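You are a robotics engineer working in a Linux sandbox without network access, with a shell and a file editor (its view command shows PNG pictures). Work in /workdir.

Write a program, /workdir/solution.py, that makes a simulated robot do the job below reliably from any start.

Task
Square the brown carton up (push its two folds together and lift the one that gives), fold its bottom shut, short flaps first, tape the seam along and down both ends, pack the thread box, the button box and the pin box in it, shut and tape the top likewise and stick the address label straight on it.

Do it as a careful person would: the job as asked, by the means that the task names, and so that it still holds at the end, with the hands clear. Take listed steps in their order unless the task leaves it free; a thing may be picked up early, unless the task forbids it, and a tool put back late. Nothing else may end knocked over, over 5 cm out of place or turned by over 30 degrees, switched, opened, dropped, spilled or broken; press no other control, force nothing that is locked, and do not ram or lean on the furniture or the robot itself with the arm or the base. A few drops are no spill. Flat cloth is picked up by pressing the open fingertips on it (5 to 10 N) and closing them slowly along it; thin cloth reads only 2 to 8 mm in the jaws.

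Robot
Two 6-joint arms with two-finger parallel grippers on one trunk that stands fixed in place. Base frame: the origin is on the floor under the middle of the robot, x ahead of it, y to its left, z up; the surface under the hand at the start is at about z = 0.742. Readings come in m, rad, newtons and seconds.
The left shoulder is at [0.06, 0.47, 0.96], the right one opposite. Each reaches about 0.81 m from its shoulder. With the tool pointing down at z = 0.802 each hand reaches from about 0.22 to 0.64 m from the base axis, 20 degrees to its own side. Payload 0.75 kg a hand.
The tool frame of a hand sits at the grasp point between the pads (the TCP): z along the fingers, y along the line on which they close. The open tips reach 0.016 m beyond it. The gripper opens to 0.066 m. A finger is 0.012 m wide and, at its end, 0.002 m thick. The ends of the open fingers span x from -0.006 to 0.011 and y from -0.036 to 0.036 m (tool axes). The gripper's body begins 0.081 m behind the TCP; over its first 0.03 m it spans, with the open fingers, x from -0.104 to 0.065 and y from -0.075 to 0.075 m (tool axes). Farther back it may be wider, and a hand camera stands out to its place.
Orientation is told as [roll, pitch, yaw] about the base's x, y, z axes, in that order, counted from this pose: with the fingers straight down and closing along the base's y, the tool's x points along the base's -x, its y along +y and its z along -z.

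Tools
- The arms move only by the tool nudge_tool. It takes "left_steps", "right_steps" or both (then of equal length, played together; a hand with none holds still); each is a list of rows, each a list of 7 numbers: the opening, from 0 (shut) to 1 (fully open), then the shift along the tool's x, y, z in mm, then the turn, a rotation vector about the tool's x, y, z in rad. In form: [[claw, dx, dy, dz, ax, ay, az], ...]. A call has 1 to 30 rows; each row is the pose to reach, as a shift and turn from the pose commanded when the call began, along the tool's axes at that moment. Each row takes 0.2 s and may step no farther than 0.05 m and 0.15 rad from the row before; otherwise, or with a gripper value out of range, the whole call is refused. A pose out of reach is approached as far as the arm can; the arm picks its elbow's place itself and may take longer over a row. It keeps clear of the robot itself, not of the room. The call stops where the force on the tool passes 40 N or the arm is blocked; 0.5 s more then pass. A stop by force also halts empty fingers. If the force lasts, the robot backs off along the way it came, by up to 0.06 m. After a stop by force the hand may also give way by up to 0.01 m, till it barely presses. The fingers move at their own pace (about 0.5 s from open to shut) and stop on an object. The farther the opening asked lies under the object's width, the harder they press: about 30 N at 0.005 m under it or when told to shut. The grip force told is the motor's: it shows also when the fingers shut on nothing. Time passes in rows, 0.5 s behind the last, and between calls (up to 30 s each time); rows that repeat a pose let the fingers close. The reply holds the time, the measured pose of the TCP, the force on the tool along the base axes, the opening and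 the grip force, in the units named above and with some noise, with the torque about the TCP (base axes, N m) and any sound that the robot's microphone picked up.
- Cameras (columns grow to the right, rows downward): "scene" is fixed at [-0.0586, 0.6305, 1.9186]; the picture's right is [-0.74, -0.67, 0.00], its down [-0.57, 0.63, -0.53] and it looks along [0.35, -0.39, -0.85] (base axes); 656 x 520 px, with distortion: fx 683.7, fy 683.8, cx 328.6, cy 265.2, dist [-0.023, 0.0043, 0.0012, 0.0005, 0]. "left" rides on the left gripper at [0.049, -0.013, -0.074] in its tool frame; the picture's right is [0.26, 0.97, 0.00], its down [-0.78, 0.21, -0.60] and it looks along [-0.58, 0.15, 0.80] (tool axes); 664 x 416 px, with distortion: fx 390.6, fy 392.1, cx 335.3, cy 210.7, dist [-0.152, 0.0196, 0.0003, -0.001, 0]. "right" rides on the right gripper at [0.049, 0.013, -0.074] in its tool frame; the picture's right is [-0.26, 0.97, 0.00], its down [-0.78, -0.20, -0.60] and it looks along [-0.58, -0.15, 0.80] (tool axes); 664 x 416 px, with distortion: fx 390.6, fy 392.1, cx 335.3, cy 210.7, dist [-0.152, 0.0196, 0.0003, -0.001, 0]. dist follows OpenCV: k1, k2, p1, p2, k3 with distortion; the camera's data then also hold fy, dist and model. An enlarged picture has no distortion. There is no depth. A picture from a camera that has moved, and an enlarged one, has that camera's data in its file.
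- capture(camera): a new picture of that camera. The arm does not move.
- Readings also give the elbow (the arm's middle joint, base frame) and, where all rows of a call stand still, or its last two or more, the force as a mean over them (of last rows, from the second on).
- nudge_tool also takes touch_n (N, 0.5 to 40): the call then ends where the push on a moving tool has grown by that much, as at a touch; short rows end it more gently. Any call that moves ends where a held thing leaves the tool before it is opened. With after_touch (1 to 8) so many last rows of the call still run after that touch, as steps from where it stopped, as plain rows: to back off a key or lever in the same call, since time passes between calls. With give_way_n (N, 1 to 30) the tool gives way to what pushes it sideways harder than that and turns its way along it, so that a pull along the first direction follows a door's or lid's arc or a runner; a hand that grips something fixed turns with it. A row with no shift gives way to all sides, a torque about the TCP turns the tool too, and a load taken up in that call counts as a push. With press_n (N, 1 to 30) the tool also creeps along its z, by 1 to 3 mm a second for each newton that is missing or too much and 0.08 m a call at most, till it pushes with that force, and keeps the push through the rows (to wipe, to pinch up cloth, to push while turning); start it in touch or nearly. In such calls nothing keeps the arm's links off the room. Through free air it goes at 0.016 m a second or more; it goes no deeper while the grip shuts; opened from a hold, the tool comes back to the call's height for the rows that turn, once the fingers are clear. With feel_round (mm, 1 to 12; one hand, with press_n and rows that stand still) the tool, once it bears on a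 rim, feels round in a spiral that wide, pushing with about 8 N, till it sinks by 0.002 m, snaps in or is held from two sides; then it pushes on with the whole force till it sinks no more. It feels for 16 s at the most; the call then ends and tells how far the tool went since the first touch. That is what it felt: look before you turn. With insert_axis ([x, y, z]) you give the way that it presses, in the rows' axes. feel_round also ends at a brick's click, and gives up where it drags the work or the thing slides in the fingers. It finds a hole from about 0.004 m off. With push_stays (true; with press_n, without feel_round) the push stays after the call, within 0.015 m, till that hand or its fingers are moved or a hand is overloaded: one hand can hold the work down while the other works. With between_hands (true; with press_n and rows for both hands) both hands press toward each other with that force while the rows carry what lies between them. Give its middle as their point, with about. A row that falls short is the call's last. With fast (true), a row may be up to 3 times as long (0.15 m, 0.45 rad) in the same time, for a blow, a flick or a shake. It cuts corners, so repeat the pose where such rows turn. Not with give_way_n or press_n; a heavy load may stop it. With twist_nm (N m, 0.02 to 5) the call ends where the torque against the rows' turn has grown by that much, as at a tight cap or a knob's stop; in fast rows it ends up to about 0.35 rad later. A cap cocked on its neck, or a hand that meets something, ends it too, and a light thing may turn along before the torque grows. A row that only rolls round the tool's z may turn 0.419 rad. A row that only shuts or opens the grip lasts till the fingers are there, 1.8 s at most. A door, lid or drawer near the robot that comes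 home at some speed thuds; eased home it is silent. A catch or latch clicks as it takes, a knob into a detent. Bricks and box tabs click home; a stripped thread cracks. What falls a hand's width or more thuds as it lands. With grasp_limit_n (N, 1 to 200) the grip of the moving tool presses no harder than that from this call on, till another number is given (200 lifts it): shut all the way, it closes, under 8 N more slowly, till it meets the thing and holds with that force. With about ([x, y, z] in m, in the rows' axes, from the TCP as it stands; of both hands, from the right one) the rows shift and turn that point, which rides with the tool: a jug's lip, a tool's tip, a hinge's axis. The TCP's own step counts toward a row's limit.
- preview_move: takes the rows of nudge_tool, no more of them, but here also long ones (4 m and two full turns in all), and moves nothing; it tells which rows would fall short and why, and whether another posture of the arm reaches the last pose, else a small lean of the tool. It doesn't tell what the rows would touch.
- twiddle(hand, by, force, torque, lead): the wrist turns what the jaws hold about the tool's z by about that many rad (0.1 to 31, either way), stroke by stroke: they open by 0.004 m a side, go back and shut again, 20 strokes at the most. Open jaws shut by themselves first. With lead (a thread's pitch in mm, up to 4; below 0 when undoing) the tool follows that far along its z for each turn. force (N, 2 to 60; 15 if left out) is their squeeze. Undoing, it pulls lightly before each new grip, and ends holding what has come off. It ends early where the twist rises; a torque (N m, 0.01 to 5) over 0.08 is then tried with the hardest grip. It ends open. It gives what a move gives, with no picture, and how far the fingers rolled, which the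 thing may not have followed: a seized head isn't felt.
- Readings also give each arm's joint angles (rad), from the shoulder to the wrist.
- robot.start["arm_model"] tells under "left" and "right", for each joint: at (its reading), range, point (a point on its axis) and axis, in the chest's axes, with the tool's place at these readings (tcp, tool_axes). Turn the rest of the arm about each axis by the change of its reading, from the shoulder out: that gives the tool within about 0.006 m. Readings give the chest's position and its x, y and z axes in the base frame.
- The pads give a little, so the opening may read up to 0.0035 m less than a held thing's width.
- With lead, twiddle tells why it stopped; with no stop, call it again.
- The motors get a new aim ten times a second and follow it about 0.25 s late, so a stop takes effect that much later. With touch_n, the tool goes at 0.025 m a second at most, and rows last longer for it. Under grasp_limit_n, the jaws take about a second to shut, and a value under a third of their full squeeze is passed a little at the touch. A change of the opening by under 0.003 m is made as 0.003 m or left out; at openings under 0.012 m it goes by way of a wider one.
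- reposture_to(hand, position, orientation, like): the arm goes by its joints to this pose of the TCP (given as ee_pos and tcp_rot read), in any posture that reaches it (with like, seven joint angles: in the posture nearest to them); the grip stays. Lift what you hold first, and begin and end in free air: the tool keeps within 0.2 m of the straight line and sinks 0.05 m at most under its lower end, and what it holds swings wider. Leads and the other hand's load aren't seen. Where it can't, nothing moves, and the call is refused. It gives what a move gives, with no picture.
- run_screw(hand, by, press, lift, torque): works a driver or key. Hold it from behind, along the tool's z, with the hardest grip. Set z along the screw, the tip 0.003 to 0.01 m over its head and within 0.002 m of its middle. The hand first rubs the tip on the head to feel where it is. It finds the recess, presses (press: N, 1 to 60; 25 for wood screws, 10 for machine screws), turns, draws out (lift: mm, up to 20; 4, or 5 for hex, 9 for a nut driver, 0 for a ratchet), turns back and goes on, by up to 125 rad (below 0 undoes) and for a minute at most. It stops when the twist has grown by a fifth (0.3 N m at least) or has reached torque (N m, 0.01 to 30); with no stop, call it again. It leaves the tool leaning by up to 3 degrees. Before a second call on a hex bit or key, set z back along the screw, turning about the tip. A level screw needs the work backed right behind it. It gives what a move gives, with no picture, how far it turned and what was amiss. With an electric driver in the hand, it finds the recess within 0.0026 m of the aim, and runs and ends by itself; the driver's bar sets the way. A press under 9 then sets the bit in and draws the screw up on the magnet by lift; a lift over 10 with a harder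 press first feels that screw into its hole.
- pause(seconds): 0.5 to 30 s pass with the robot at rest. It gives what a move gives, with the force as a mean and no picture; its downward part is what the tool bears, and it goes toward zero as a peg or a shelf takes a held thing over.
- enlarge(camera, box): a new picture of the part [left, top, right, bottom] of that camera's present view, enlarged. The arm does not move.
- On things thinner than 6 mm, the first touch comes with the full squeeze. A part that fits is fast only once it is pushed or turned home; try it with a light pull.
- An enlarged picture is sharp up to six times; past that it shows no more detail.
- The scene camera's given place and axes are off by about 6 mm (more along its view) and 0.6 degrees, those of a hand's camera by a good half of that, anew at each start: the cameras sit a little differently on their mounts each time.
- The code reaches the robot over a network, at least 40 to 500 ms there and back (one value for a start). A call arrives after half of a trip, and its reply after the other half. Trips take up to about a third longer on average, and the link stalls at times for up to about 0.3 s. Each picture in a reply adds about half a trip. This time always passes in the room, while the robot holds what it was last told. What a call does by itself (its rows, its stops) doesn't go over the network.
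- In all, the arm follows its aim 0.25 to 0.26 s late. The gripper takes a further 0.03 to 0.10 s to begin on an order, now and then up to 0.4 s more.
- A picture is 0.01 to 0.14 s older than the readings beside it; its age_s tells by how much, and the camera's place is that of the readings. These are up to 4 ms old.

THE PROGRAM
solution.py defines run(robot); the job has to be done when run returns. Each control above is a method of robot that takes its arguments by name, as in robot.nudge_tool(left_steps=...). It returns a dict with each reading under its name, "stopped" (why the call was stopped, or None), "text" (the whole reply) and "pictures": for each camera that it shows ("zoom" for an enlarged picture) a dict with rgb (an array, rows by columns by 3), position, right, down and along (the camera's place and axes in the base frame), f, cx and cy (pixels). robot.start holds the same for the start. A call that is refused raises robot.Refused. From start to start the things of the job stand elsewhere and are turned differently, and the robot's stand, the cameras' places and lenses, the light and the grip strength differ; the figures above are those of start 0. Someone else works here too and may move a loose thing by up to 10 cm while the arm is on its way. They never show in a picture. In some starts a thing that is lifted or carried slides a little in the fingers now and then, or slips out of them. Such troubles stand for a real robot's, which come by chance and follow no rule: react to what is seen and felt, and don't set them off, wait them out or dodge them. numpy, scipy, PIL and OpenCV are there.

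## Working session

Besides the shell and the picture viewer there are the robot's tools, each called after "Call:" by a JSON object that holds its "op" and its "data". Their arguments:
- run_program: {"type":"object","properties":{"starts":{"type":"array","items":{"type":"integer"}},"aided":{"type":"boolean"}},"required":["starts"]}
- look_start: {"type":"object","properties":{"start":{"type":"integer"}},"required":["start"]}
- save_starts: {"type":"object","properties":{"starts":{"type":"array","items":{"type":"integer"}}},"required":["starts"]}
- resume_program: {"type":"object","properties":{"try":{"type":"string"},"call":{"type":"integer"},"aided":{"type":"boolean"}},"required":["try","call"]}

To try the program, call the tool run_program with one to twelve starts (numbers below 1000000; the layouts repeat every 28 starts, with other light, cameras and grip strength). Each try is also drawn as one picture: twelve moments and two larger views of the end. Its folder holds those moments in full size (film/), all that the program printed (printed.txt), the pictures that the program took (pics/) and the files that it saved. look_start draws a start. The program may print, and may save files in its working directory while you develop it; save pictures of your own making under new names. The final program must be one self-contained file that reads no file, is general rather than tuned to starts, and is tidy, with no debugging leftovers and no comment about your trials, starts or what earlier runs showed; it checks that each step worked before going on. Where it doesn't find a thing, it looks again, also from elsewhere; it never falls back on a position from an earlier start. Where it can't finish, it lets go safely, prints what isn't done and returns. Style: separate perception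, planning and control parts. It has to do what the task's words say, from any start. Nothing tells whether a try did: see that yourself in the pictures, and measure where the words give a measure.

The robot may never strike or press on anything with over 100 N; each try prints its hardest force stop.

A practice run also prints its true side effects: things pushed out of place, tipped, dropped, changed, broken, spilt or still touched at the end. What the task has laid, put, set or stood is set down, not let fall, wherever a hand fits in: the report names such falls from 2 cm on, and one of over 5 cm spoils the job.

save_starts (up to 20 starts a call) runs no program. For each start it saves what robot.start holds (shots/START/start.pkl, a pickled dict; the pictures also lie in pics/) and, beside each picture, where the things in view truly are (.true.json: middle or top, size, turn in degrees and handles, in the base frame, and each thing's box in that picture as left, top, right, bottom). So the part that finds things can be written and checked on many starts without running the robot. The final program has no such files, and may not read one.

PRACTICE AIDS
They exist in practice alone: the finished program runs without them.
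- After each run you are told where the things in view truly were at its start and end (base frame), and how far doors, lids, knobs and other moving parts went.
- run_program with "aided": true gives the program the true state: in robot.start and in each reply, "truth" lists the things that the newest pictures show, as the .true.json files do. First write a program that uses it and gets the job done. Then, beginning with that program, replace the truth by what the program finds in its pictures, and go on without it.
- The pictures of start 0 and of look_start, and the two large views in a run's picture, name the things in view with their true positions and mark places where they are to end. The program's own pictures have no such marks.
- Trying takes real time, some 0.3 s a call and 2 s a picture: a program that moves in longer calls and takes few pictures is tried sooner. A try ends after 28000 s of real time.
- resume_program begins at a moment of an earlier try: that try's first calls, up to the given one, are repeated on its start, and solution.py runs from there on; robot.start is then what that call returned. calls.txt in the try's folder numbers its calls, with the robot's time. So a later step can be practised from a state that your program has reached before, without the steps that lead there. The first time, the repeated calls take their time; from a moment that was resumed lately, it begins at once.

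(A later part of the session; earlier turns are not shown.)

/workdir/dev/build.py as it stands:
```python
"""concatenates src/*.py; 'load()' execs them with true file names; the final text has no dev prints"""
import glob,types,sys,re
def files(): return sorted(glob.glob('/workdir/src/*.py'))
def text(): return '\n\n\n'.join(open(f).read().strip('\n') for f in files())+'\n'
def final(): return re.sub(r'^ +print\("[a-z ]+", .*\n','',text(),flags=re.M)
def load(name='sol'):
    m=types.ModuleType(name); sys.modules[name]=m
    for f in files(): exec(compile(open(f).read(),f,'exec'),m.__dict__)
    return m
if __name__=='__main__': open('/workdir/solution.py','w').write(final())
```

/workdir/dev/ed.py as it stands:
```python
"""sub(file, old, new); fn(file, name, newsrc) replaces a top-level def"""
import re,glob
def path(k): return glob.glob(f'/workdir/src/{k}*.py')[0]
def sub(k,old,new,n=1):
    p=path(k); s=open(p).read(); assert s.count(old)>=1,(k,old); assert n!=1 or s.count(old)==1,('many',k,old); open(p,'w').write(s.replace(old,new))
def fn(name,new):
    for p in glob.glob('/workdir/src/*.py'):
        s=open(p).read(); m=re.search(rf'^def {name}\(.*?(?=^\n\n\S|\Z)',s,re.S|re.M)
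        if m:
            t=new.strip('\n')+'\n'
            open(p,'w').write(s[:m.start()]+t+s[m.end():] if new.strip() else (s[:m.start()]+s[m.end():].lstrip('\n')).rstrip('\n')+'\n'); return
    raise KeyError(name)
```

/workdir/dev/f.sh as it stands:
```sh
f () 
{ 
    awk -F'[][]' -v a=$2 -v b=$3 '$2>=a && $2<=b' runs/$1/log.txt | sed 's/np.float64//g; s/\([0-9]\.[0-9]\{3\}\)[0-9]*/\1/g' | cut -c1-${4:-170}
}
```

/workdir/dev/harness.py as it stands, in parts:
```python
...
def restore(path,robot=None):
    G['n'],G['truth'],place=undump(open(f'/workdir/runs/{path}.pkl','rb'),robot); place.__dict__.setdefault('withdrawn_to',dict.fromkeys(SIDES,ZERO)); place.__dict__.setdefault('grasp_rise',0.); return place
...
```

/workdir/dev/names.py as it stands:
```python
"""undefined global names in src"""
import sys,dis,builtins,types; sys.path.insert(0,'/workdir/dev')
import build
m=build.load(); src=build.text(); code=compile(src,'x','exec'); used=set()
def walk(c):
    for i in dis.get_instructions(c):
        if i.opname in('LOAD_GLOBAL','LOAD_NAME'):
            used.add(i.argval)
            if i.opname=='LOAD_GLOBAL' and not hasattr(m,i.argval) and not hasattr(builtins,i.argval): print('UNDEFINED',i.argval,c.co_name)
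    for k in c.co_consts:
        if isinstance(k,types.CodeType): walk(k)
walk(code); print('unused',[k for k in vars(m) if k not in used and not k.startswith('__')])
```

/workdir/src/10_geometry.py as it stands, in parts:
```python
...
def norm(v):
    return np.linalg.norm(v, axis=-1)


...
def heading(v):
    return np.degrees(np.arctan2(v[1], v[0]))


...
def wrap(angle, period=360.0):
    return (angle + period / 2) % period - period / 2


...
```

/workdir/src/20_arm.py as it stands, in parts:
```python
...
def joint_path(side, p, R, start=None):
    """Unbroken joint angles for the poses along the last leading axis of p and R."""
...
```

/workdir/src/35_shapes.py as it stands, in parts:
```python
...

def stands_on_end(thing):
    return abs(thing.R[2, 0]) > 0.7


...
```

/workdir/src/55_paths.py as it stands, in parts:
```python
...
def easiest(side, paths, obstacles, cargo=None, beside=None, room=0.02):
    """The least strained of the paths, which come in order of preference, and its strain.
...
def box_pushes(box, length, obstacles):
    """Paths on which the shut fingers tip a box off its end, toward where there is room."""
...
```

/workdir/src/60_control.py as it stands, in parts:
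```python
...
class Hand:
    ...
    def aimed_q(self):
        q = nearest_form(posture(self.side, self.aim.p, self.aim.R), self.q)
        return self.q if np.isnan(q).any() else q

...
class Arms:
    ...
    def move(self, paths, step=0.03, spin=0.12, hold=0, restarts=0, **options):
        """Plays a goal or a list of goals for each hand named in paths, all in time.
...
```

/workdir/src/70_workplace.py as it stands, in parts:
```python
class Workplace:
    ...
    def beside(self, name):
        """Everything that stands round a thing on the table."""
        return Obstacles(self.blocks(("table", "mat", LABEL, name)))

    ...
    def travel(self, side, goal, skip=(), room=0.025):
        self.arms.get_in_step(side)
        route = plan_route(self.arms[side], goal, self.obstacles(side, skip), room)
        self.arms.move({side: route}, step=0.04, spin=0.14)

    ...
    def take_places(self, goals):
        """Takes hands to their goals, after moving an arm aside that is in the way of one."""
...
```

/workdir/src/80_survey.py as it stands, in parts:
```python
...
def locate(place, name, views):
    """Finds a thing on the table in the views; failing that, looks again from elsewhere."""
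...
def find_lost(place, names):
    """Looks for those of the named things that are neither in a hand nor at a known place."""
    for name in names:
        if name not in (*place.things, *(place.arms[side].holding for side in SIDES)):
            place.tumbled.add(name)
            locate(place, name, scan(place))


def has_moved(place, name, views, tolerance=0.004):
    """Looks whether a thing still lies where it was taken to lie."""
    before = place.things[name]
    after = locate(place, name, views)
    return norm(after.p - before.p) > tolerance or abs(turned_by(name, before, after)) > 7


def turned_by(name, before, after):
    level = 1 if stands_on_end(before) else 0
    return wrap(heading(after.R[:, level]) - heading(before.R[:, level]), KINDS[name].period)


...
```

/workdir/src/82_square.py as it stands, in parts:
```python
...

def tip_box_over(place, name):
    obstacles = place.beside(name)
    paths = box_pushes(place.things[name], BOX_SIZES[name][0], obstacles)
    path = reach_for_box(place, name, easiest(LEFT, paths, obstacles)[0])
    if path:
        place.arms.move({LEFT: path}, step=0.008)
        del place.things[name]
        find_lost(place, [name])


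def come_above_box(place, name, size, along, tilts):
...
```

Call:
{"op": "run_program", "data": {"starts": [16,3], "aided": true}}

```text
start 16: the program ran to its end; ended at 410 s after 200 calls; force stops 0; side effects: pc thread broken; picture: runs/114_start16/film.png
truly, at the start (base frame, m): brown carton middle [0.432, 0.172, 0.744], turned -93.0 degrees; thread box middle [0.305, 0.376, 0.757], turned 69.0 degrees; brown carton inside top [0.39, 0.174, 0.815], turned -93.0 degrees; button box middle [0.297, 0.492, 0.756], turned -89.0 degrees; pin box middle [0.434, 0.391, 0.753], turned -114.0 degrees; address label middle [0.347, -0.192, 0.815], turned -96.0 degrees; brown carton back bottom flap middle [0.342, 0.036, 0.753], turned to 0.0 degrees (shut 90.0, open 0.0); brown carton back wall middle [0.425, 0.033, 0.753], turned to 178.0 degrees (shut 90.0, open 0.0); brown carton front bottom flap middle [0.348, 0.176, 0.744], turned to 0.0 degrees (shut 90.0, open 0.0); brown carton left bottom flap middle [0.353, 0.206, 0.75], turned to 0.0 degrees (shut 90.0, open 0.0); brown carton left wall middle [0.433, 0.202, 0.75], turned to 2.0 degrees (shut 90.0, open 0.0); brown carton back top flap middle [0.509, 0.029, 0.753], turned to 0.0 degrees (shut 90.0, open 0.0); label feeder middle [0.379, -0.195, 0.777], turned -96.0 degrees; brown carton front top flap middle [0.515, 0.168, 0.744], turned to 0.0 degrees (shut 90.0, open 0.0); brown carton left top flap middle [0.513, 0.199, 0.75], turned to 0.0 degrees (shut 90.0, open 0.0)
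truly, at the end (base frame, m): brown carton middle [0.432, 0.172, 0.744], turned -93.0 degrees; thread box middle [0.306, 0.326, 0.785], turned 64.0 degrees; button box middle [0.297, 0.492, 0.756], turned -89.0 degrees; pin box middle [0.434, 0.391, 0.753], turned -114.0 degrees; address label middle [0.347, -0.192, 0.815], turned -96.0 degrees; brown carton left bottom flap middle [0.353, 0.206, 0.75], turned to 0.0 degrees (shut 90.0, open 0.0); brown carton front bottom flap middle [0.348, 0.176, 0.744], turned to 0.0 degrees (shut 90.0, open 0.0); brown carton left wall middle [0.433, 0.202, 0.75], turned to 2.0 degrees (shut 90.0, open 0.0); brown carton back bottom flap middle [0.342, 0.036, 0.753], turned to 0.0 degrees (shut 90.0, open 0.0); label feeder middle [0.379, -0.195, 0.777], turned -96.0 degrees; brown carton left top flap middle [0.513, 0.199, 0.75], turned to 0.0 degrees (shut 90.0, open 0.0); brown carton back wall middle [0.425, 0.033, 0.753], turned to 178.0 degrees (shut 90.0, open 0.0); brown carton front top flap middle [0.515, 0.168, 0.744], turned to 0.0 degrees (shut 90.0, open 0.0); blue tape gun middle [0.59, -0.295, 0.769], turned 92.0 degrees; brown carton right wall middle [0.424, 0.002, 0.746], turned to 2.0 degrees (shut 90.0, open 0.0); brown carton back top flap middle [0.509, 0.029, 0.753], turned to 0.0 degrees (shut 90.0, open 0.0)
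truly, parts that move: brown carton back bottom flap turns from 90 (shut) to 0 (open) degrees: 0 at the start, 0 to 0 on the way, 0 at the end; brown carton back wall turns from 90 (shut) to 0 (open) degrees: 178 at the start, 178 to 178 on the way, 178 at the end; brown carton front bottom flap turns from 90 (shut) to 0 (open) degrees: 0 at the start, 0 to 0 on the way, 0 at the end; brown carton left bottom flap turns from 90 (shut) to 0 (open) degrees: 0 at the start, 0 to 0 on the way, 0 at the end; brown carton left wall turns from 90 (shut) to 0 (open) degrees: 2 at the start, 2 to 2 on the way, 2 at the end; brown carton back top flap turns from 90 (shut) to 0 (open) degrees: 0 at the start, 0 to 0 on the way, 0 at the end; brown carton front top flap turns from 90 (shut) to 0 (open) degrees: 0 at the start, 0 to 0 on the way, 0 at the end; brown carton left top flap turns from 90 (shut) to 0 (open) degrees: 0 at the start, 0 to 0 on the way, 0 at the end

start 3: the program ran to its end; ended at 225 s after 125 calls; force stops 0; side effects: none; picture: runs/114_start3/film.png
truly, at the start (base frame, m): brown carton middle [0.391, 0.113, 0.744], turned -76.0 degrees; thread box middle [0.336, 0.301, 0.757], turned 171.0 degrees; brown carton inside top [0.351, 0.102, 0.815], turned -76.0 degrees; button box middle [0.583, 0.303, 0.756], turned -103.0 degrees; pin box middle [0.357, 0.404, 0.753], turned 62.0 degrees; address label middle [0.32, -0.25, 0.815], turned -89.0 degrees; brown carton back bottom flap middle [0.344, -0.043, 0.753], turned to 0.0 degrees (shut 90.0, open 0.0); brown carton back wall middle [0.426, -0.023, 0.753], turned to 178.0 degrees (shut 90.0, open 0.0); brown carton front bottom flap middle [0.31, 0.092, 0.744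], turned to 0.0 degrees (shut 90.0, open 0.0); brown carton back top flap middle [0.507, -0.002, 0.753], turned to 0.0 degrees (shut 90.0, open 0.0); brown carton left bottom flap middle [0.307, 0.122, 0.75], turned to 0.0 degrees (shut 90.0, open 0.0); label feeder middle [0.353, -0.249, 0.777], turned -89.0 degrees; brown carton left wall middle [0.384, 0.142, 0.75], turned to 2.0 degrees (shut 90.0, open 0.0); brown carton front top flap middle [0.473, 0.133, 0.744], turned to 0.0 degrees (shut 90.0, open 0.0); brown carton left top flap middle [0.462, 0.162, 0.75], turned to 0.0 degrees (shut 90.0, open 0.0); blue tape gun middle [0.546, -0.357, 0.769], turned 97.0 degrees
truly, at the end (base frame, m): brown carton middle [0.391, 0.113, 0.744], turned -76.0 degrees; thread box middle [0.371, 0.294, 0.792], turned 76.0 degrees; button box middle [0.583, 0.303, 0.756], turned -103.0 degrees; pin box middle [0.357, 0.404, 0.753], turned 62.0 degrees; address label middle [0.32, -0.25, 0.815], turned -89.0 degrees; brown carton left wall middle [0.384, 0.142, 0.75], turned to 2.0 degrees (shut 90.0, open 0.0); brown carton left bottom flap middle [0.307, 0.122, 0.75], turned to 0.0 degrees (shut 90.0, open 0.0); brown carton left top flap middle [0.462, 0.162, 0.75], turned to 0.0 degrees (shut 90.0, open 0.0); brown carton front bottom flap middle [0.31, 0.092, 0.744], turned to 0.0 degrees (shut 90.0, open 0.0); brown carton front top flap middle [0.473, 0.133, 0.744], turned to 0.0 degrees (shut 90.0, open 0.0); label feeder middle [0.353, -0.249, 0.777], turned -89.0 degrees; blue tape gun middle [0.546, -0.357, 0.769], turned 97.0 degrees; brown carton back wall middle [0.426, -0.023, 0.753], turned to 178.0 degrees (shut 90.0, open 0.0); brown carton back bottom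 flap middle [0.344, -0.043, 0.753], turned to 0.0 degrees (shut 90.0, open 0.0); brown carton back top flap middle [0.507, -0.002, 0.753], turned to 0.0 degrees (shut 90.0, open 0.0); brown carton right wall middle [0.433, -0.052, 0.746], turned to 2.0 degrees (shut 90.0, open 0.0)
truly, parts that move: brown carton back bottom flap turns from 90 (shut) to 0 (open) degrees: 0 at the start, 0 to 0 on the way, 0 at the end; brown carton back wall turns from 90 (shut) to 0 (open) degrees: 178 at the start, 178 to 178 on the way, 178 at the end; brown carton front bottom flap turns from 90 (shut) to 0 (open) degrees: 0 at the start, 0 to 0 on the way, 0 at the end; brown carton back top flap turns from 90 (shut) to 0 (open) degrees: 0 at the start, 0 to 0 on the way, 0 at the end; brown carton left bottom flap turns from 90 (shut) to 0 (open) degrees: 0 at the start, 0 to 0 on the way, 0 at the end; brown carton left wall turns from 90 (shut) to 0 (open) degrees: 2 at the start, 2 to 2 on the way, 2 at the end; brown carton front top flap turns from 90 (shut) to 0 (open) degrees: 0 at the start, 0 to 0 on the way, 0 at the end; brown carton left top flap turns from 90 (shut) to 0 (open) degrees: 0 at the start, 0 to 0 on the way, 0 at the end
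```

```bash
cd /workdir && . dev/f.sh; f 114_start16 60 999 230 | tail -32; echo; f 114_start3 60 999 230 | tail -25; grep -n "def agreement" -A32 src/30*
```

```text
[70] recognise pin box [0.431 0.393 0.753] 68 [0.96]
[70] CKPT 1 t=170 real=122 cpu=7
[84] recognise thread box [0.304 0.378 0.757] 70 [0.69]
[84] stand thread box 0.064
[87] recognise thread box [0.303 0.378 0.757] 70 [0.8]
[114] recognise thread box [0.31  0.324 0.757] 157 [0.42, 0.41, 0.0]
[117] recognise thread box [0.288 0.344 0.792] 69 [0.32, 0.33, 0.75]
[117] found thread box [0.288 0.344 0.792] True
[118]    true thread box ([0.291, 0.343, 0.792], 167.0, 90)
[121] recognise thread box [0.284 0.323 0.766] 160 [0.42, 0.61, 0.77, 0.55]
[121] box cost thread box 0.01
[125] recognise thread box [0.284 0.338 0.792] 70 [0.33, 0.72, 0.68, 0.77]
[129] recognise thread box [0.291 0.316 0.757] 161 [0.4, 0.63, 0.62, 0.56]
[129] box cost thread box 0.0
[131] heard crack
[133] recognise thread box [0.317 0.323 0.792] 55 [0.14, 0.58, 0.59, 0.59]
[137] recognise thread box [0.289 0.309 0.757] 153 [0.43, 0.73, 0.28, 0.0]
[137] box cost thread box 0.02
[140] recognise thread box [0.282 0.32  0.792] 85 [0.18, 0.51, 0.36, 0.56]
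[143] recognise thread box [0.301 0.28  0.766] 66 [0.37, 0.46, 0.55, 0.46]
[146] recognise thread box [0.306 0.329 0.792] 57 [0.4, 0.37, 0.33, 0.65]
[149] recognise thread box [0.351 0.322 0.757] 154 [0.44, 0.54, 0.51, 0.53]
[152] recognise thread box [0.308 0.321 0.792] 64 [0.61]
[168] recognise thread box [0.517 0.239 0.757] 98 [0.24, 0.0, 0.0]
[171] recognise thread box [0.568 0.239 0.757] 109 [0.11, 0.14, 0.04]
[174] recognise thread box [0.496 0.257 0.757] 1 [0.23, 0.17, 0.07]
[189] recognise thread box [0.517 0.239 0.757] 98 [0.24, 0.22, 0.0]
[192] recognise thread box [0.306 0.333 0.766] 137 [0.0, 0.45, 0.02]
[195] recognise thread box [0.31  0.301 0.757] 62 [0.49, 0.42, 0.46]
[200] recognise thread box [0.286 0.208 0.766] 90 [0.33, 0.72, 0.5]
[200] TROUBLE ends the thread box could not be picked up ['ends:26', 'take_box:71']
[200] CKPT trouble t=410 real=338 cpu=36

[66] recognise carton [0.39  0.11  0.745] -76 [0.84]
[66] recognise tape gun [ 0.529 -0.321  0.769] 97 [0.39]
[66] recognise label feeder [ 0.316 -0.249  0.816] 1 [0.79]
[66] recognise thread box [0.334 0.3   0.757] 171 [0.56]
[66] recognise button box [0.581 0.302 0.756] 77 [0.93]
[66] recognise pin box [0.355 0.404 0.753] 61 [0.77]
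[66] CKPT 1 t=129 real=94 cpu=7
[80] recognise thread box [0.334 0.3   0.757] 171 [0.58]
[80] stand thread box 0.117
[84] recognise thread box [0.333 0.302 0.757] 171 [0.81]
[113] recognise thread box [0.369 0.294 0.792] 172 [0.41, 0.41, 0.56]
[113] found thread box [0.369 0.294 0.792] True
[114]    true thread box ([0.371, 0.294, 0.792], 76.0, 90)
[117] recognise thread box [0.369 0.294 0.792] 172 [0.43, 0.3, 0.24, 0.24]
[120] recognise thread box [0.369 0.294 0.792] 171 [0.44, 0.28, 0.26, 0.44]
[125] recognise thread box [0.369 0.294 0.792] 171 [0.63]
[125] TROUBLE ends the left hand cannot reach [0.394 0.291 0.857] ['ends:26', 'take_box:52', 'come_above_box:29', 'tip_box_over:20', 'move:164', 'commands:74']
[125] CKPT trouble t=225 real=172 cpu=12
304:def agreement(thing, views, others=(), least=15):
305-    """The share of the thing's outline that the views bear out."""
306-    values = evidence(thing, views, 0.003, others)
307-    return values.sum() / max(len(values), least)
308-
309-
310-def robust_step(misses, slopes, weights, x, rounds=8):
311-    """The change of x that best cancels the misses, outliers aside, and keeps x near zero."""
312-    step = np.zeros(len(x))
313-    for _ in range(rounds):
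314-        trusted = slopes.T * (weights / (1 + (misses + slopes @ step) ** 2))
315-        step = np.linalg.solve(trusted @ slopes + np.eye(len(x)), -trusted @ misses - x)
316-    return step
317-
318-
319-def refine(thing, views, spread, others=(), reaches=(0.012, 0.008, 0.005, 0.003, 0.002)):
320-    """Moves a thing until its outline lies on the edges in the views.
321-
322-    spread tells for each entry of a change how far the thing may be off, where 0 holds it; or
323-    it lists whole changes by which the thing may be off.
324-    """
325-    steps = np.diag(spread)[np.flatnonzero(spread)] if np.ndim(spread) == 1 else np.array(spread)
326-    x = np.zeros(len(steps))
327-    for reach in reaches:
328-        now = thing.changed(x @ steps)
329-        outlines = [Outline(now, view, others) for view in views]
330-        found, weights = zip(*(outline.matches(reach) for outline in outlines))
331-
332-        def misses(body):
333-            return np.concatenate([
334-                dot(o.view.project(body.edge_points(o.index)) - pixels, o.normals) / o.scale
335-                for o, pixels in zip(outlines, found)]) / (reach / 3)
336-
```

View /workdir/runs/114_start16/film.png

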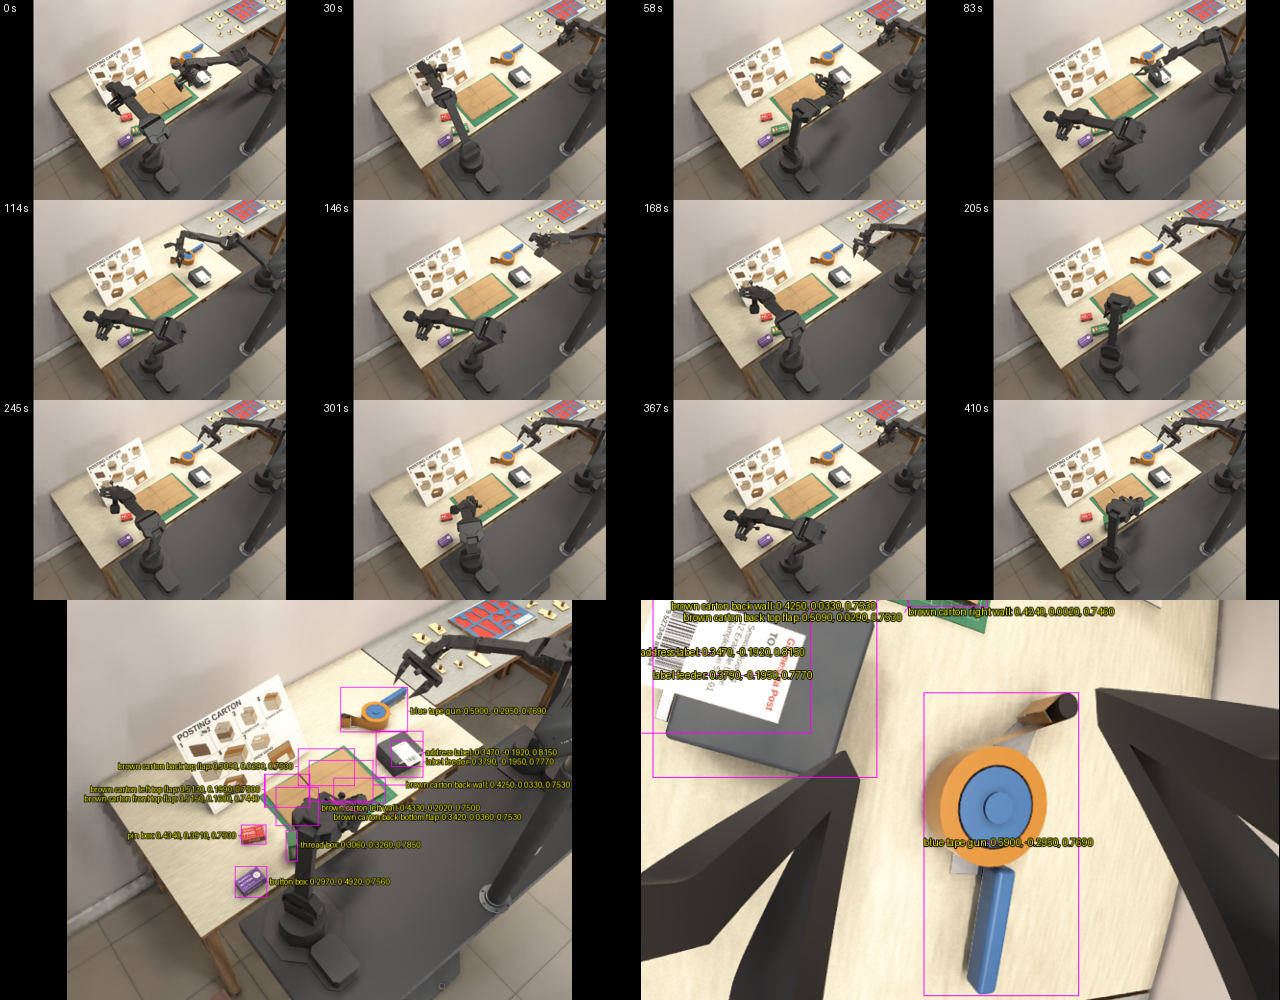

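```bash
cd /workdir && grep -n "^def joint_path" -A22 src/20*; grep -n "^def nearest_form" -A14 src/20*; grep -n "^def posture" -A30 src/20*; grep -n "def travel" -A28 src/70*; cat > /tmp/a.py <<'E'
import sys; sys.path.insert(0,'/workdir/dev')
from harness import *
place=restore('114_start3/trouble'); name='thread box'; ob=place.beside(name)
path,c=easiest(LEFT,box_pushes(place.things[name],.105,ob),ob); print(c)
p,R=np.array([g.p for g in path]),np.array([g.R for g in path]); H=place.arms[LEFT]
print(joint_path(LEFT,p,R).round(2)); print(H.aimed_q.round(2)); print(joint_path(LEFT,p,R,H.aimed_q).round(2))
E
python3 /tmp/a.py
```

```text
106:def joint_path(side, p, R, start=None):
107-    """Unbroken joint angles for the poses along the last leading axis of p and R."""
108-    q = posture(side, p, R)
109-    previous = q[..., 0, :] if start is None else start
110-    for i in range(q.shape[-2]):
111-        previous = q[..., i, :] = nearest_form(q[..., i, :], previous)
112-    return q
113-
114-
115-def joint_room(q):
116-    """Distance in radians from the nearest joint limit; negative where out of reach."""
117-    return np.nan_to_num(np.minimum(q - JOINT_LOW, JOINT_HIGH - q).min(-1), nan=-1.0)
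118-
119-
120-def joint_distance(a, b):
121-    return norm((a - b) * JOINT_WEIGHT)
122-
123-
124-def tips_at(point, R, grip=None, push=None):
125-    return Goal(point - TIP * R[:, 2], R, grip, push)
126-
127-
128-def within_reach(side, point, R, offset=TIP * Z, reach=0.583):
99:def nearest_form(q, near):
100-    """Of the joint angles that give the same tool pose as q, those nearest to near."""
101-    flipped = q * vec(1, 1, 1, 1, -1, 1) + vec(0, 0, 0, np.pi, 0, np.pi)
102-    a, b = wrap(q - near, 2 * np.pi), wrap(flipped - near, 2 * np.pi)
103-    return near + np.where((np.abs(b).sum(-1) < np.abs(a).sum(-1))[..., None], b, a)
104-
105-
106-def joint_path(side, p, R, start=None):
107-    """Unbroken joint angles for the poses along the last leading axis of p and R."""
108-    q = posture(side, p, R)
109-    previous = q[..., 0, :] if start is None else start
110-    for i in range(q.shape[-2]):
111-        previous = q[..., i, :] = nearest_form(q[..., i, :], previous)
112-    return q
113-
83:def posture(side, p, R):
84-    """Joint angles for tool poses, with the wrist bent forward; NaN where out of reach."""
85-    wrist = p - HAND_LENGTH * R[..., 2] - SHOULDER[side]
86-    azimuth = np.arctan2(wrist[..., 1], wrist[..., 0])
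87-    out, up, span = norm(wrist[..., :2]), wrist[..., 2], norm(wrist)
88-    cosine = (UPPER_ARM ** 2 + span ** 2 - FOREARM ** 2) / (2 * UPPER_ARM * span)
89-    upper = np.arctan2(out, up) - np.arccos(np.where(np.abs(cosine) < 1, cosine, np.nan))
90-    fore = np.arctan2(out - UPPER_ARM * np.sin(upper), up - UPPER_ARM * np.cos(upper))
91-    M = np.swapaxes(about(2, azimuth) @ about(1, fore), -1, -2) @ R
92-    elbow = (fore - upper) % (2 * np.pi)
93-    return np.stack([azimuth, upper - UPPER_ARM_BEND, elbow + UPPER_ARM_BEND,
94-                     np.arctan2(M[..., 1, 2], M[..., 0, 2]),
95-                     np.arccos(np.clip(M[..., 2, 2], -1, 1)),
96-                     np.arctan2(M[..., 2, 1], -M[..., 2, 0])], -1)
97-
98-
99-def nearest_form(q, near):
100-    """Of the joint angles that give the same tool pose as q, those nearest to near."""
101-    flipped = q * vec(1, 1, 1, 1, -1, 1) + vec(0, 0, 0, np.pi, 0, np.pi)
102-    a, b = wrap(q - near, 2 * np.pi), wrap(flipped - near, 2 * np.pi)
103-    return near + np.where((np.abs(b).sum(-1) < np.abs(a).sum(-1))[..., None], b, a)
104-
105-
106-def joint_path(side, p, R, start=None):
107-    """Unbroken joint angles for the poses along the last leading axis of p and R."""
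108-    q = posture(side, p, R)
109-    previous = q[..., 0, :] if start is None else start
110-    for i in range(q.shape[-2]):
111-        previous = q[..., i, :] = nearest_form(q[..., i, :], previous)
112-    return q
113-
43:    def travel(self, side, goal, skip=(), room=0.025):
44-        self.arms.get_in_step(side)
45-        route = plan_route(self.arms[side], goal, self.obstacles(side, skip), room)
46-        self.arms.move({side: route}, step=0.04, spin=0.14)
47-
48-    def withdraw(self, side):
49-        """Eases a hand off whatever it touches or pinches, and backs it away."""
50-        hand = self.arms[side]
51-        p, R = hand.pose
52-        if norm(p - self.withdrawn_to[side]) < 0.005:
53-            return
54-        grip = 0.0 if hand.holding else min(1.0, hand.opening / JAW + 0.2)
55-        steps = [p - 0.03 * R[:, 2] + 0.015 * Z, p - 0.05 * R[:, 2] + 0.04 * Z]
56-        for goal in [Goal(p, R, grip, ZERO)] + [
57-                Goal(point, within_reach(side, point, R, ZERO)) for point in steps]:
58-            with suppress(Trouble):
59-                self.arms.move({side: goal}, step=0.01, hold=2)
60-        if norm(hand.pose[0] - p) > 0.04:
61-            self.withdrawn_to[side] = hand.pose[0]
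62-
63-    def take_places(self, goals):
64-        """Takes hands to their goals, after moving an arm aside that is in the way of one."""
65-        for side, goal in goals.items():
66-            mine = Chain(side, posture(side, goal.p, goal.R)).balls(1.0, self.arms[side].cargo)
67-            if gap_between(mine, self.obstacles(side).balls) < 0.03:
68-                self.rest(OTHER[side], around(goal.p, 0.1))
69-        for side, goal in goals.items():
70-            self.travel(side, goal)
71-
0.0
[[-0.57 -0.05  2.12  0.    1.07 -0.06]
 [-0.57  0.1   2.22  0.    0.82 -0.06]
 [-0.53  0.18  2.1   0.    0.86 -0.02]
 [-0.49  0.27  1.93  0.    0.94  0.02]
 [-0.49  0.16  1.85  0.    1.13  0.02]]
[-1.05  0.14  2.08  0.8   0.97  2.69]
[[-0.57 -0.05  2.12  0.    1.07 -0.06]
 [-0.57  0.1   2.22  0.    0.82 -0.06]
 [-0.53  0.18  2.1   0.    0.86 -0.02]
 [-0.49  0.27  1.93  0.    0.94  0.02]
 [-0.49  0.16  1.85  0.    1.13  0.02]]
```

```bash
cd /workdir && grep -n "^def plan_route" -A48 src/50*; grep -n "def look" -A16 src/70*; grep -n "def rest" -A14 src/70*; grep -n "has_moved(" src/*
```

```text
66:def plan_route(hand, goal, obstacles, room=0.025):
67-    """Goals that take the hand from where it is to the goal, round the obstacles."""
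68-    side, start = hand.side, hand.aimed_q
69-    end = posture(side, goal.p, goal.R)
70-    if joint_room(end) < 0:
71-        raise Trouble(f"the {side} hand cannot reach {goal.p.round(3)}")
72-    grip = hand.aim.grip if goal.grip is None else goal.grip
73-
74-    def gaps(q):
75-        return obstacles.gap(*Chain(side, q).balls(max(grip, hand.aim.grip), hand.cargo))
76-
77-    def uprightness(q):
78-        return np.ones(len(q)) if hand.upright is None else (Chain(side, q).R @ hand.upright)[:, 2]
79-
80-    at_start, at_end = gaps(np.array([start, end])) - 0.002
81-    least_upright = min(-0.25, uprightness(np.array([start, end])).min() - 0.05)
82-
83-    def free(a, b):
84-        q = np.linspace(a, b, int(joint_distance(a, b) / 0.012) + 2)
85-        need = np.minimum(at_start + 0.15 * joint_distance(q, start),
86-                          at_end + 0.15 * joint_distance(q, end))
87-        return uprightness(q).min() > least_upright and (gaps(q) >= np.minimum(need, room)).all()
88-
89-    corners = [start, end] if free(start, end) else search_way(start, end, free)
90-    if corners is None:
91-        raise Trouble(f"the {side} hand finds no free way to {goal.p.round(3)}")
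92-    q = np.vstack([np.linspace(a, b, int(max(joint_distance(a, b) / 0.03,
93-                                             np.abs(a - b).max() / 0.12)) + 2)[1:]
94-                   for a, b in zip(corners, corners[1:])])
95-    chain = Chain(side, q)
96-    return [Goal(p, R, grip, ZERO) for p, R in zip(chain.p, chain.R)]
97-
98-
99-def search_way(start, end, free):
100-    """Grows a tree from either end until they meet, then cuts the corners of the way."""
101-    random = np.random.default_rng(0)
102-    low, high = JOINT_LOW + 0.08, JOINT_HIGH - 0.06
103-    low[2], low[4] = 0.3, 0.2
104-    trees = [[[start]], [[end]]]
105-    for attempt in range(2500):
106-        mine, theirs = trees[attempt % 2], trees[1 - attempt % 2]
107-        q = start + (end - start) * random.random()
108-        q = np.clip(q + random.normal(size=6) * (0.06 + attempt / 4000) / JOINT_WEIGHT, low, high)
109-        branch = mine[joint_distance(np.array([b[-1] for b in mine]), q).argmin()]
110-        q = branch[-1] + (q - branch[-1]) * min(1, 0.12 / joint_distance(q, branch[-1]))
111-        if not free(branch[-1], q):
112-            continue
113-        mine.append(branch + [q])
114-        facing = theirs[joint_distance(np.array([b[-1] for b in theirs]), q).argmin()]
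103:    def look(self, side, point, radius, direction, distance=0.27):
104-        """Takes the hand's camera to a place from which it sees round a point; gives its view."""
105-        self.travel(side, plan_look(self.arms[side], around(point, radius), direction, distance,
106-                                    self.obstacles(side), self.scene_eye))
107-        return self.view(side)
72:    def rest(self, side, targets):
73-        self.travel(side, plan_rest(self.arms[side], targets, self.obstacles(side), self.scene_eye))
74-
75-    def shoot(self, camera, box=None):
76-        if box is None:
77-            picture = self.arms.call("capture", camera=camera)["pictures"][camera]
78-        else:
79-            picture = self.arms.call("enlarge", camera=camera, box=box)["pictures"]["zoom"]
80-        centres, radii = zip(*(Chain(side, self.arms[side].q).silhouette(
81-            self.arms[side].opening / JAW) for side in SIDES))
82-        q = None if camera == "scene" else self.arms[camera].read_q
83-        return Shot(camera, picture, q, (np.vstack(centres), np.concatenate(radii)))
84-
85-    def shoot_closely(self, point, radius):
86-        """An enlarged picture of the scene camera round a point, or the whole if that is off it."""
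src/80_survey.py:99:def has_moved(place, name, views, tolerance=0.004):
src/80_survey.py:114:    if has_moved(place, name, views, 0.01):
src/82_square.py:100:    if has_moved(place, CARTON, carton_views(place), 0.01):
src/82_square.py:170:def carton_has_moved(place, tolerance=0.004):
src/82_square.py:233:    if has_moved(place, CARTON, carton_views(place)) if flat else carton_has_moved(place):
src/82_square.py:263:    if carton_has_moved(place, 0.006):
src/84_close.py:7:    if carton_has_moved(place):
src/84_close.py:167:        if not carton_has_moved(place):
src/84_close.py:190:    if carton_has_moved(place):
src/86_pack.py:7:    if carton_has_moved(place):
src/86_pack.py:31:    if carton_has_moved(place):
src/86_pack.py:61:    if carton_has_moved(place):
src/86_pack.py:114:    if carton_has_moved(place):
```

```bash
cd /workdir && python3 - <<'E'
import sys; sys.path.insert(0,'dev')
from ed import *
fn('turned_by','''
def turned_by(name, before, after):
    return wrap(heading(after.R[:, 0]) - heading(before.R[:, 0]), KINDS[name].period)
''')
fn('has_moved','''
def has_moved(place, name, views, tolerance=0.004):
    """Looks whether a thing has left its known place; if not, the hands end up where they were."""
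    before, aims = place.things[name], {side: place.arms[side].aim for side in SIDES}
    after = locate(place, name, views)
    if norm(after.p - before.p) > tolerance or abs(turned_by(name, before, after)) > 7:
        return True
    if any(norm(place.arms[side].aim.p - aim.p) > 0.005 for side, aim in aims.items()):
        place.take_places(aims)
    return False
''')
fn('tip_box_over','''
def tip_box_over(place, name):
    obstacles = place.beside(name)
    paths = box_pushes(place.things[name], BOX_SIZES[name][0], obstacles)
    path = easiest(LEFT, paths, obstacles)[0]
    place.travel(LEFT, path[0])
    place.arms.move({LEFT: path[1:]}, step=0.008)
    del place.things[name]
    find_lost(place, [name])
''')
sub('35','def stands_on_end(thing):\n    return abs(thing.R[2, 0]) > 0.7','def stands_on_end(box):\n    return abs(box.R[2, 0]) > 0.7')
E
python3 dev/names.py; cat solution.py | head -3
```

```text
unused ['run']
import sys; sys.path.insert(0,'/workdir/dev')
from harness import *
def tru(place,name):
```

Call:
{"op": "run_program", "data": {"starts": [16,3,5,22], "aided": true}}

```text
start 16: the program ran to its end; ended at 479 s after 234 calls; force stops 0; side effects: pc thread on the floor; picture: runs/115_start16/film.png
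truly, at the start (base frame, m): brown carton middle [0.432, 0.172, 0.744], turned -93.0 degrees; thread box middle [0.305, 0.376, 0.757], turned 69.0 degrees; brown carton inside top [0.39, 0.174, 0.815], turned -93.0 degrees; button box middle [0.297, 0.492, 0.756], turned -89.0 degrees; pin box middle [0.434, 0.391, 0.753], turned -114.0 degrees; address label middle [0.347, -0.192, 0.815], turned -96.0 degrees; brown carton back bottom flap middle [0.342, 0.036, 0.753], turned to 0.0 degrees (shut 90.0, open 0.0); brown carton back wall middle [0.425, 0.033, 0.753], turned to 178.0 degrees (shut 90.0, open 0.0); brown carton front bottom flap middle [0.348, 0.176, 0.744], turned to 0.0 degrees (shut 90.0, open 0.0); brown carton left bottom flap middle [0.353, 0.206, 0.75], turned to 0.0 degrees (shut 90.0, open 0.0); brown carton left wall middle [0.433, 0.202, 0.75], turned to 2.0 degrees (shut 90.0, open 0.0); brown carton back top flap middle [0.509, 0.029, 0.753], turned to 0.0 degrees (shut 90.0, open 0.0); label feeder middle [0.379, -0.195, 0.777], turned -96.0 degrees; brown carton front top flap middle [0.515, 0.168, 0.744], turned to 0.0 degrees (shut 90.0, open 0.0); brown carton left top flap middle [0.513, 0.199, 0.75], turned to 0.0 degrees (shut 90.0, open 0.0)
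truly, at the end (base frame, m): brown carton middle [0.436, 0.163, 0.744], turned -93.0 degrees; thread box middle [0.228, 0.545, 0.017], turned 20.0 degrees; brown carton inside top [0.394, 0.165, 0.816], turned -93.0 degrees; button box middle [0.297, 0.492, 0.756], turned -89.0 degrees; pin box middle [0.434, 0.391, 0.753], turned -114.0 degrees; address label middle [0.347, -0.192, 0.815], turned -96.0 degrees; brown carton back wall middle [0.427, 0.023, 0.753], turned to 178.0 degrees (shut 90.0, open 0.0); brown carton back top flap middle [0.511, 0.018, 0.752], turned to 0.3 degrees (shut 90.0, open 0.0); brown carton back bottom flap middle [0.343, 0.028, 0.753], turned to 0.0 degrees (shut 90.0, open 0.0); label feeder middle [0.379, -0.195, 0.777], turned -96.0 degrees; brown carton front top flap middle [0.519, 0.158, 0.744], turned to 0.1 degrees (shut 90.0, open 0.0); brown carton left wall middle [0.437, 0.193, 0.75], turned to 2.0 degrees (shut 90.0, open 0.0); brown carton left top flap middle [0.517, 0.188, 0.75], turned to 0.0 degrees (shut 90.0, open 0.0); brown carton front bottom flap middle [0.352, 0.168, 0.744], turned to -0.0 degrees (shut 90.0, open 0.0); brown carton left bottom flap middle [0.358, 0.197, 0.75], turned to 0.0 degrees (shut 90.0, open 0.0); blue tape gun middle [0.59, -0.295, 0.769], turned 92.0 degrees
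truly, parts that move: brown carton back bottom flap turns from 90 (shut) to 0 (open) degrees: 0 at the start, 0 to 0 on the way, 0 at the end; brown carton back wall turns from 90 (shut) to 0 (open) degrees: 178 at the start, 178 to 178 on the way, 178 at the end; brown carton front bottom flap turns from 90 (shut) to 0 (open) degrees: 0 at the start, 0 to 0 on the way, -0 at the end; brown carton left bottom flap turns from 90 (shut) to 0 (open) degrees: 0 at the start, 0 to 0 on the way, 0 at the end; brown carton left wall turns from 90 (shut) to 0 (open) degrees: 2 at the start, 2 to 2 on the way, 2 at the end; brown carton back top flap turns from 90 (shut) to 0 (open) degrees: 0 at the start, 0 to 0.3 on the way, 0.3 at the end; brown carton front top flap turns from 90 (shut) to 0 (open) degrees: 0 at the start, 0 to 0.1 on the way, 0.1 at the end; brown carton left top flap turns from 90 (shut) to 0 (open) degrees: 0 at the start, 0 to 0 on the way, 0 at the end

start 3: the program ran to its end; ended at 515 s after 311 calls; force stops 0; side effects: none; picture: runs/115_start3/film.png
truly, at the start (base frame, m): brown carton middle [0.391, 0.113, 0.744], turned -76.0 degrees; thread box middle [0.336, 0.301, 0.757], turned 171.0 degrees; brown carton inside top [0.351, 0.102, 0.815], turned -76.0 degrees; button box middle [0.583, 0.303, 0.756], turned -103.0 degrees; pin box middle [0.357, 0.404, 0.753], turned 62.0 degrees; address label middle [0.32, -0.25, 0.815], turned -89.0 degrees; brown carton back bottom flap middle [0.344, -0.043, 0.753], turned to 0.0 degrees (shut 90.0, open 0.0); brown carton back wall middle [0.426, -0.023, 0.753], turned to 178.0 degrees (shut 90.0, open 0.0); brown carton front bottom flap middle [0.31, 0.092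, 0.744], turned to 0.0 degrees (shut 90.0, open 0.0); brown carton back top flap middle [0.507, -0.002, 0.753], turned to 0.0 degrees (shut 90.0, open 0.0); brown carton left bottom flap middle [0.307, 0.122, 0.75], turned to 0.0 degrees (shut 90.0, open 0.0); label feeder middle [0.353, -0.249, 0.777], turned -89.0 degrees; brown carton left wall middle [0.384, 0.142, 0.75], turned to 2.0 degrees (shut 90.0, open 0.0); brown carton front top flap middle [0.473, 0.133, 0.744], turned to 0.0 degrees (shut 90.0, open 0.0); brown carton left top flap middle [0.462, 0.162, 0.75], turned to 0.0 degrees (shut 90.0, open 0.0); blue tape gun middle [0.546, -0.357, 0.769], turned 97.0 degrees
truly, at the end (base frame, m): thread box middle [0.448, 0.309, 0.757], turned -160.0 degrees; brown carton inside top [0.351, 0.102, 0.815], turned -76.0 degrees; button box middle [0.594, 0.383, 0.756], turned -161.0 degrees; pin box middle [0.369, 0.433, 0.753], turned -178.0 degrees; address label middle [0.32, -0.25, 0.815], turned -89.0 degrees; label feeder middle [0.353, -0.249, 0.777], turned -89.0 degrees; blue tape gun middle [0.546, -0.357, 0.769], turned 97.0 degrees; brown carton left top flap middle [0.462, 0.162, 0.75], turned to 0.0 degrees (shut 90.0, open 0.0); brown carton left wall middle [0.384, 0.142, 0.75], turned to 2.0 degrees (shut 90.0, open 0.0); brown carton left bottom flap middle [0.307, 0.122, 0.75], turned to 0.0 degrees (shut 90.0, open 0.0); brown carton front top flap middle [0.473, 0.133, 0.744], turned to 0.0 degrees (shut 90.0, open 0.0); brown carton right wall middle [0.433, -0.052, 0.746], turned to 2.0 degrees (shut 90.0, open 0.0); brown carton front bottom flap middle [0.31, 0.092, 0.744], turned to 0.0 degrees (shut 90.0, open 0.0); brown carton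 back wall middle [0.426, -0.023, 0.753], turned to 178.0 degrees (shut 90.0, open 0.0); brown carton right top flap middle [0.511, -0.032, 0.746], turned to -0.0 degrees (shut 90.0, open 0.0); brown carton back bottom flap middle [0.344, -0.043, 0.753], turned to 0.0 degrees (shut 90.0, open 0.0)
truly, parts that move: brown carton back bottom flap turns from 90 (shut) to 0 (open) degrees: 0 at the start, 0 to 0 on the way, 0 at the end; brown carton back wall turns from 90 (shut) to 0 (open) degrees: 178 at the start, 178 to 178 on the way, 178 at the end; brown carton front bottom flap turns from 90 (shut) to 0 (open) degrees: 0 at the start, 0 to 0 on the way, 0 at the end; brown carton back top flap turns from 90 (shut) to 0 (open) degrees: 0 at the start, 0 to 0 on the way, 0 at the end; brown carton left bottom flap turns from 90 (shut) to 0 (open) degrees: 0 at the start, 0 to 0 on the way, 0 at the end; brown carton left wall turns from 90 (shut) to 0 (open) degrees: 2 at the start, 2 to 2 on the way, 2 at the end; brown carton front top flap turns from 90 (shut) to 0 (open) degrees: 0 at the start, 0 to 0 on the way, 0 at the end; brown carton left top flap turns from 90 (shut) to 0 (open) degrees: 0 at the start, 0 to 0 on the way, 0 at the end

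start 5: the program ran to its end; ended at 496 s after 237 calls; force stops 0; side effects: none; picture: runs/115_start5/film.png
truly, at the start (base frame, m): brown carton middle [0.474, 0.097, 0.744], turned -90.0 degrees; thread box middle [0.363, 0.42, 0.757], turned -123.0 degrees; brown carton inside top [0.432, 0.097, 0.815], turned -90.0 degrees; button box middle [0.523, 0.374, 0.756], turned -177.0 degrees; pin box middle [0.364, 0.3, 0.753], turned 126.0 degrees; address label middle [0.35, -0.284, 0.815], turned -70.0 degrees; brown carton back bottom flap middle [0.391, -0.043, 0.753], turned to 0.0 degrees (shut 90.0, open 0.0); brown carton right bottom flap middle [0.395, -0.073, 0.746], turned to -0.0 degrees (shut 90.0, open 0.0); brown carton front bottom flap middle [0.39, 0.097, 0.744], turned to 0.0 degrees (shut 90.0, open 0.0); brown carton left bottom flap middle [0.394, 0.127, 0.75], turned to 0.0 degrees (shut 90.0, open 0.0); brown carton back wall middle [0.475, -0.043, 0.753], turned to 178.0 degrees (shut 90.0, open 0.0); brown carton right wall middle [0.475, -0.073, 0.746], turned to 2.0 degrees (shut 90.0, open 0.0); brown carton left wall middle [0.473, 0.127, 0.75], turned to 2.0 degrees (shut 90.0, open 0.0); label feeder middle [0.382, -0.273, 0.777], turned -70.0 degrees; brown carton left top flap middle [0.553, 0.128, 0.75], turned to 0.0 degrees (shut 90.0, open 0.0); brown carton back top flap middle [0.559, -0.042, 0.753], turned to 0.0 degrees (shut 90.0, open 0.0)
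truly, at the end (base frame, m): brown carton middle [0.474, 0.097, 0.744], turned -90.0 degrees; thread box middle [0.426, 0.502, 0.757], turned 177.0 degrees; brown carton inside top [0.432, 0.097, 0.815], turned -90.0 degrees; button box middle [0.523, 0.374, 0.756], turned -177.0 degrees; pin box middle [0.346, 0.326, 0.753], turned 8.0 degrees; address label middle [0.35, -0.284, 0.815], turned -70.0 degrees; brown carton left bottom flap middle [0.394, 0.127, 0.75], turned to 0.0 degrees (shut 90.0, open 0.0); label feeder middle [0.382, -0.273, 0.777], turned -70.0 degrees; brown carton left wall middle [0.473, 0.127, 0.75], turned to 2.0 degrees (shut 90.0, open 0.0); brown carton front bottom flap middle [0.39, 0.097, 0.744], turned to 0.0 degrees (shut 90.0, open 0.0); blue tape gun middle [0.59, -0.334, 0.769], turned 102.0 degrees; brown carton left top flap middle [0.553, 0.128, 0.75], turned to 0.0 degrees (shut 90.0, open 0.0); brown carton front top flap middle [0.558, 0.098, 0.744], turned to 0.0 degrees (shut 90.0, open 0.0); brown carton right wall middle [0.475, -0.073, 0.746], turned to 2.0 degrees (shut 90.0, open 0.0); brown carton right bottom flap middle [0.395, -0.073, 0.746], turned to -0.0 degrees (shut 90.0, open 0.0); brown carton right top flap middle [0.555, -0.072, 0.746], turned to -0.0 degrees (shut 90.0, open 0.0)
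truly, parts that move: brown carton back bottom flap turns from 90 (shut) to 0 (open) degrees: 0 at the start, 0 to 0 on the way, 0 at the end; brown carton right bottom flap turns from 90 (shut) to 0 (open) degrees: -0 at the start, -0 to -0 on the way, -0 at the end; brown carton front bottom flap turns from 90 (shut) to 0 (open) degrees: 0 at the start, 0 to 0 on the way, 0 at the end; brown carton left bottom flap turns from 90 (shut) to 0 (open) degrees: 0 at the start, 0 to 0 on the way, 0 at the end; brown carton back wall turns from 90 (shut) to 0 (open) degrees: 178 at the start, 178 to 178 on the way, 178 at the end; brown carton right wall turns from 90 (shut) to 0 (open) degrees: 2 at the start, 2 to 2 on the way, 2 at the end; brown carton left wall turns from 90 (shut) to 0 (open) degrees: 2 at the start, 2 to 2 on the way, 2 at the end; brown carton left top flap turns from 90 (shut) to 0 (open) degrees: 0 at the start, 0 to 0 on the way, 0 at the end

start 22: the program ran to its end; ended at 237 s after 114 calls; force stops 0; side effects: none; picture: runs/115_start22/film.png
truly, at the start (base frame, m): brown carton middle [0.39, 0.089, 0.744], turned -84.0 degrees; thread box middle [0.33, 0.35, 0.757], turned -16.0 degrees; brown carton inside top [0.348, 0.085, 0.815], turned -84.0 degrees; button box middle [0.612, 0.26, 0.756], turned -163.0 degrees; pin box middle [0.462, 0.355, 0.753], turned -94.0 degrees; address label middle [0.331, -0.282, 0.815], turned -104.0 degrees; brown carton back bottom flap middle [0.321, -0.059, 0.753], turned to 0.0 degrees (shut 90.0, open 0.0); brown carton back wall middle [0.404, -0.05, 0.753], turned to 178.0 degrees (shut 90.0, open 0.0); brown carton front bottom flap middle [0.306, 0.081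, 0.744], turned to 0.0 degrees (shut 90.0, open 0.0); brown carton back top flap middle [0.487, -0.041, 0.753], turned to 0.0 degrees (shut 90.0, open 0.0); brown carton left bottom flap middle [0.307, 0.111, 0.75], turned to 0.0 degrees (shut 90.0, open 0.0); brown carton left wall middle [0.387, 0.119, 0.75], turned to 2.0 degrees (shut 90.0, open 0.0); brown carton front top flap middle [0.473, 0.098, 0.744], turned to 0.0 degrees (shut 90.0, open 0.0); brown carton left top flap middle [0.466, 0.127, 0.75], turned to 0.0 degrees (shut 90.0, open 0.0); label feeder middle [0.363, -0.29, 0.777], turned -104.0 degrees; blue tape gun middle [0.555, -0.306, 0.769], turned 95.0 degrees
truly, at the end (base frame, m): brown carton middle [0.39, 0.089, 0.744], turned -84.0 degrees; thread box middle [0.33, 0.35, 0.757], turned -16.0 degrees; brown carton inside top [0.348, 0.085, 0.815], turned -84.0 degrees; button box middle [0.612, 0.26, 0.756], turned -163.0 degrees; pin box middle [0.552, 0.362, 0.753], turned -95.0 degrees; address label middle [0.331, -0.282, 0.815], turned -104.0 degrees; brown carton left top flap middle [0.466, 0.127, 0.75], turned to 0.0 degrees (shut 90.0, open 0.0); brown carton left wall middle [0.387, 0.119, 0.75], turned to 2.0 degrees (shut 90.0, open 0.0); brown carton front top flap middle [0.473, 0.098, 0.744], turned to 0.0 degrees (shut 90.0, open 0.0); label feeder middle [0.363, -0.29, 0.777], turned -104.0 degrees; blue tape gun middle [0.555, -0.306, 0.769], turned 95.0 degrees; brown carton left bottom flap middle [0.307, 0.111, 0.75], turned to 0.0 degrees (shut 90.0, open 0.0); brown carton front bottom flap middle [0.306, 0.081, 0.744], turned to 0.0 degrees (shut 90.0, open 0.0); brown carton right wall middle [0.407, -0.08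, 0.746], turned to 2.0 degrees (shut 90.0, open 0.0); brown carton right top flap middle [0.487, -0.072, 0.746], turned to -0.0 degrees (shut 90.0, open 0.0); brown carton back wall middle [0.404, -0.05, 0.753], turned to 178.0 degrees (shut 90.0, open 0.0)
truly, parts that move: brown carton back bottom flap turns from 90 (shut) to 0 (open) degrees: 0 at the start, 0 to 0 on the way, 0 at the end; brown carton back wall turns from 90 (shut) to 0 (open) degrees: 178 at the start, 178 to 178 on the way, 178 at the end; brown carton front bottom flap turns from 90 (shut) to 0 (open) degrees: 0 at the start, 0 to 0 on the way, 0 at the end; brown carton back top flap turns from 90 (shut) to 0 (open) degrees: 0 at the start, 0 to 0 on the way, 0 at the end; brown carton left bottom flap turns from 90 (shut) to 0 (open) degrees: 0 at the start, 0 to 0 on the way, 0 at the end; brown carton left wall turns from 90 (shut) to 0 (open) degrees: 2 at the start, 2 to 2 on the way, 2 at the end; brown carton front top flap turns from 90 (shut) to 0 (open) degrees: 0 at the start, 0 to 0 on the way, 0 at the end; brown carton left top flap turns from 90 (shut) to 0 (open) degrees: 0 at the start, 0 to 0 on the way, 0 at the end
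```

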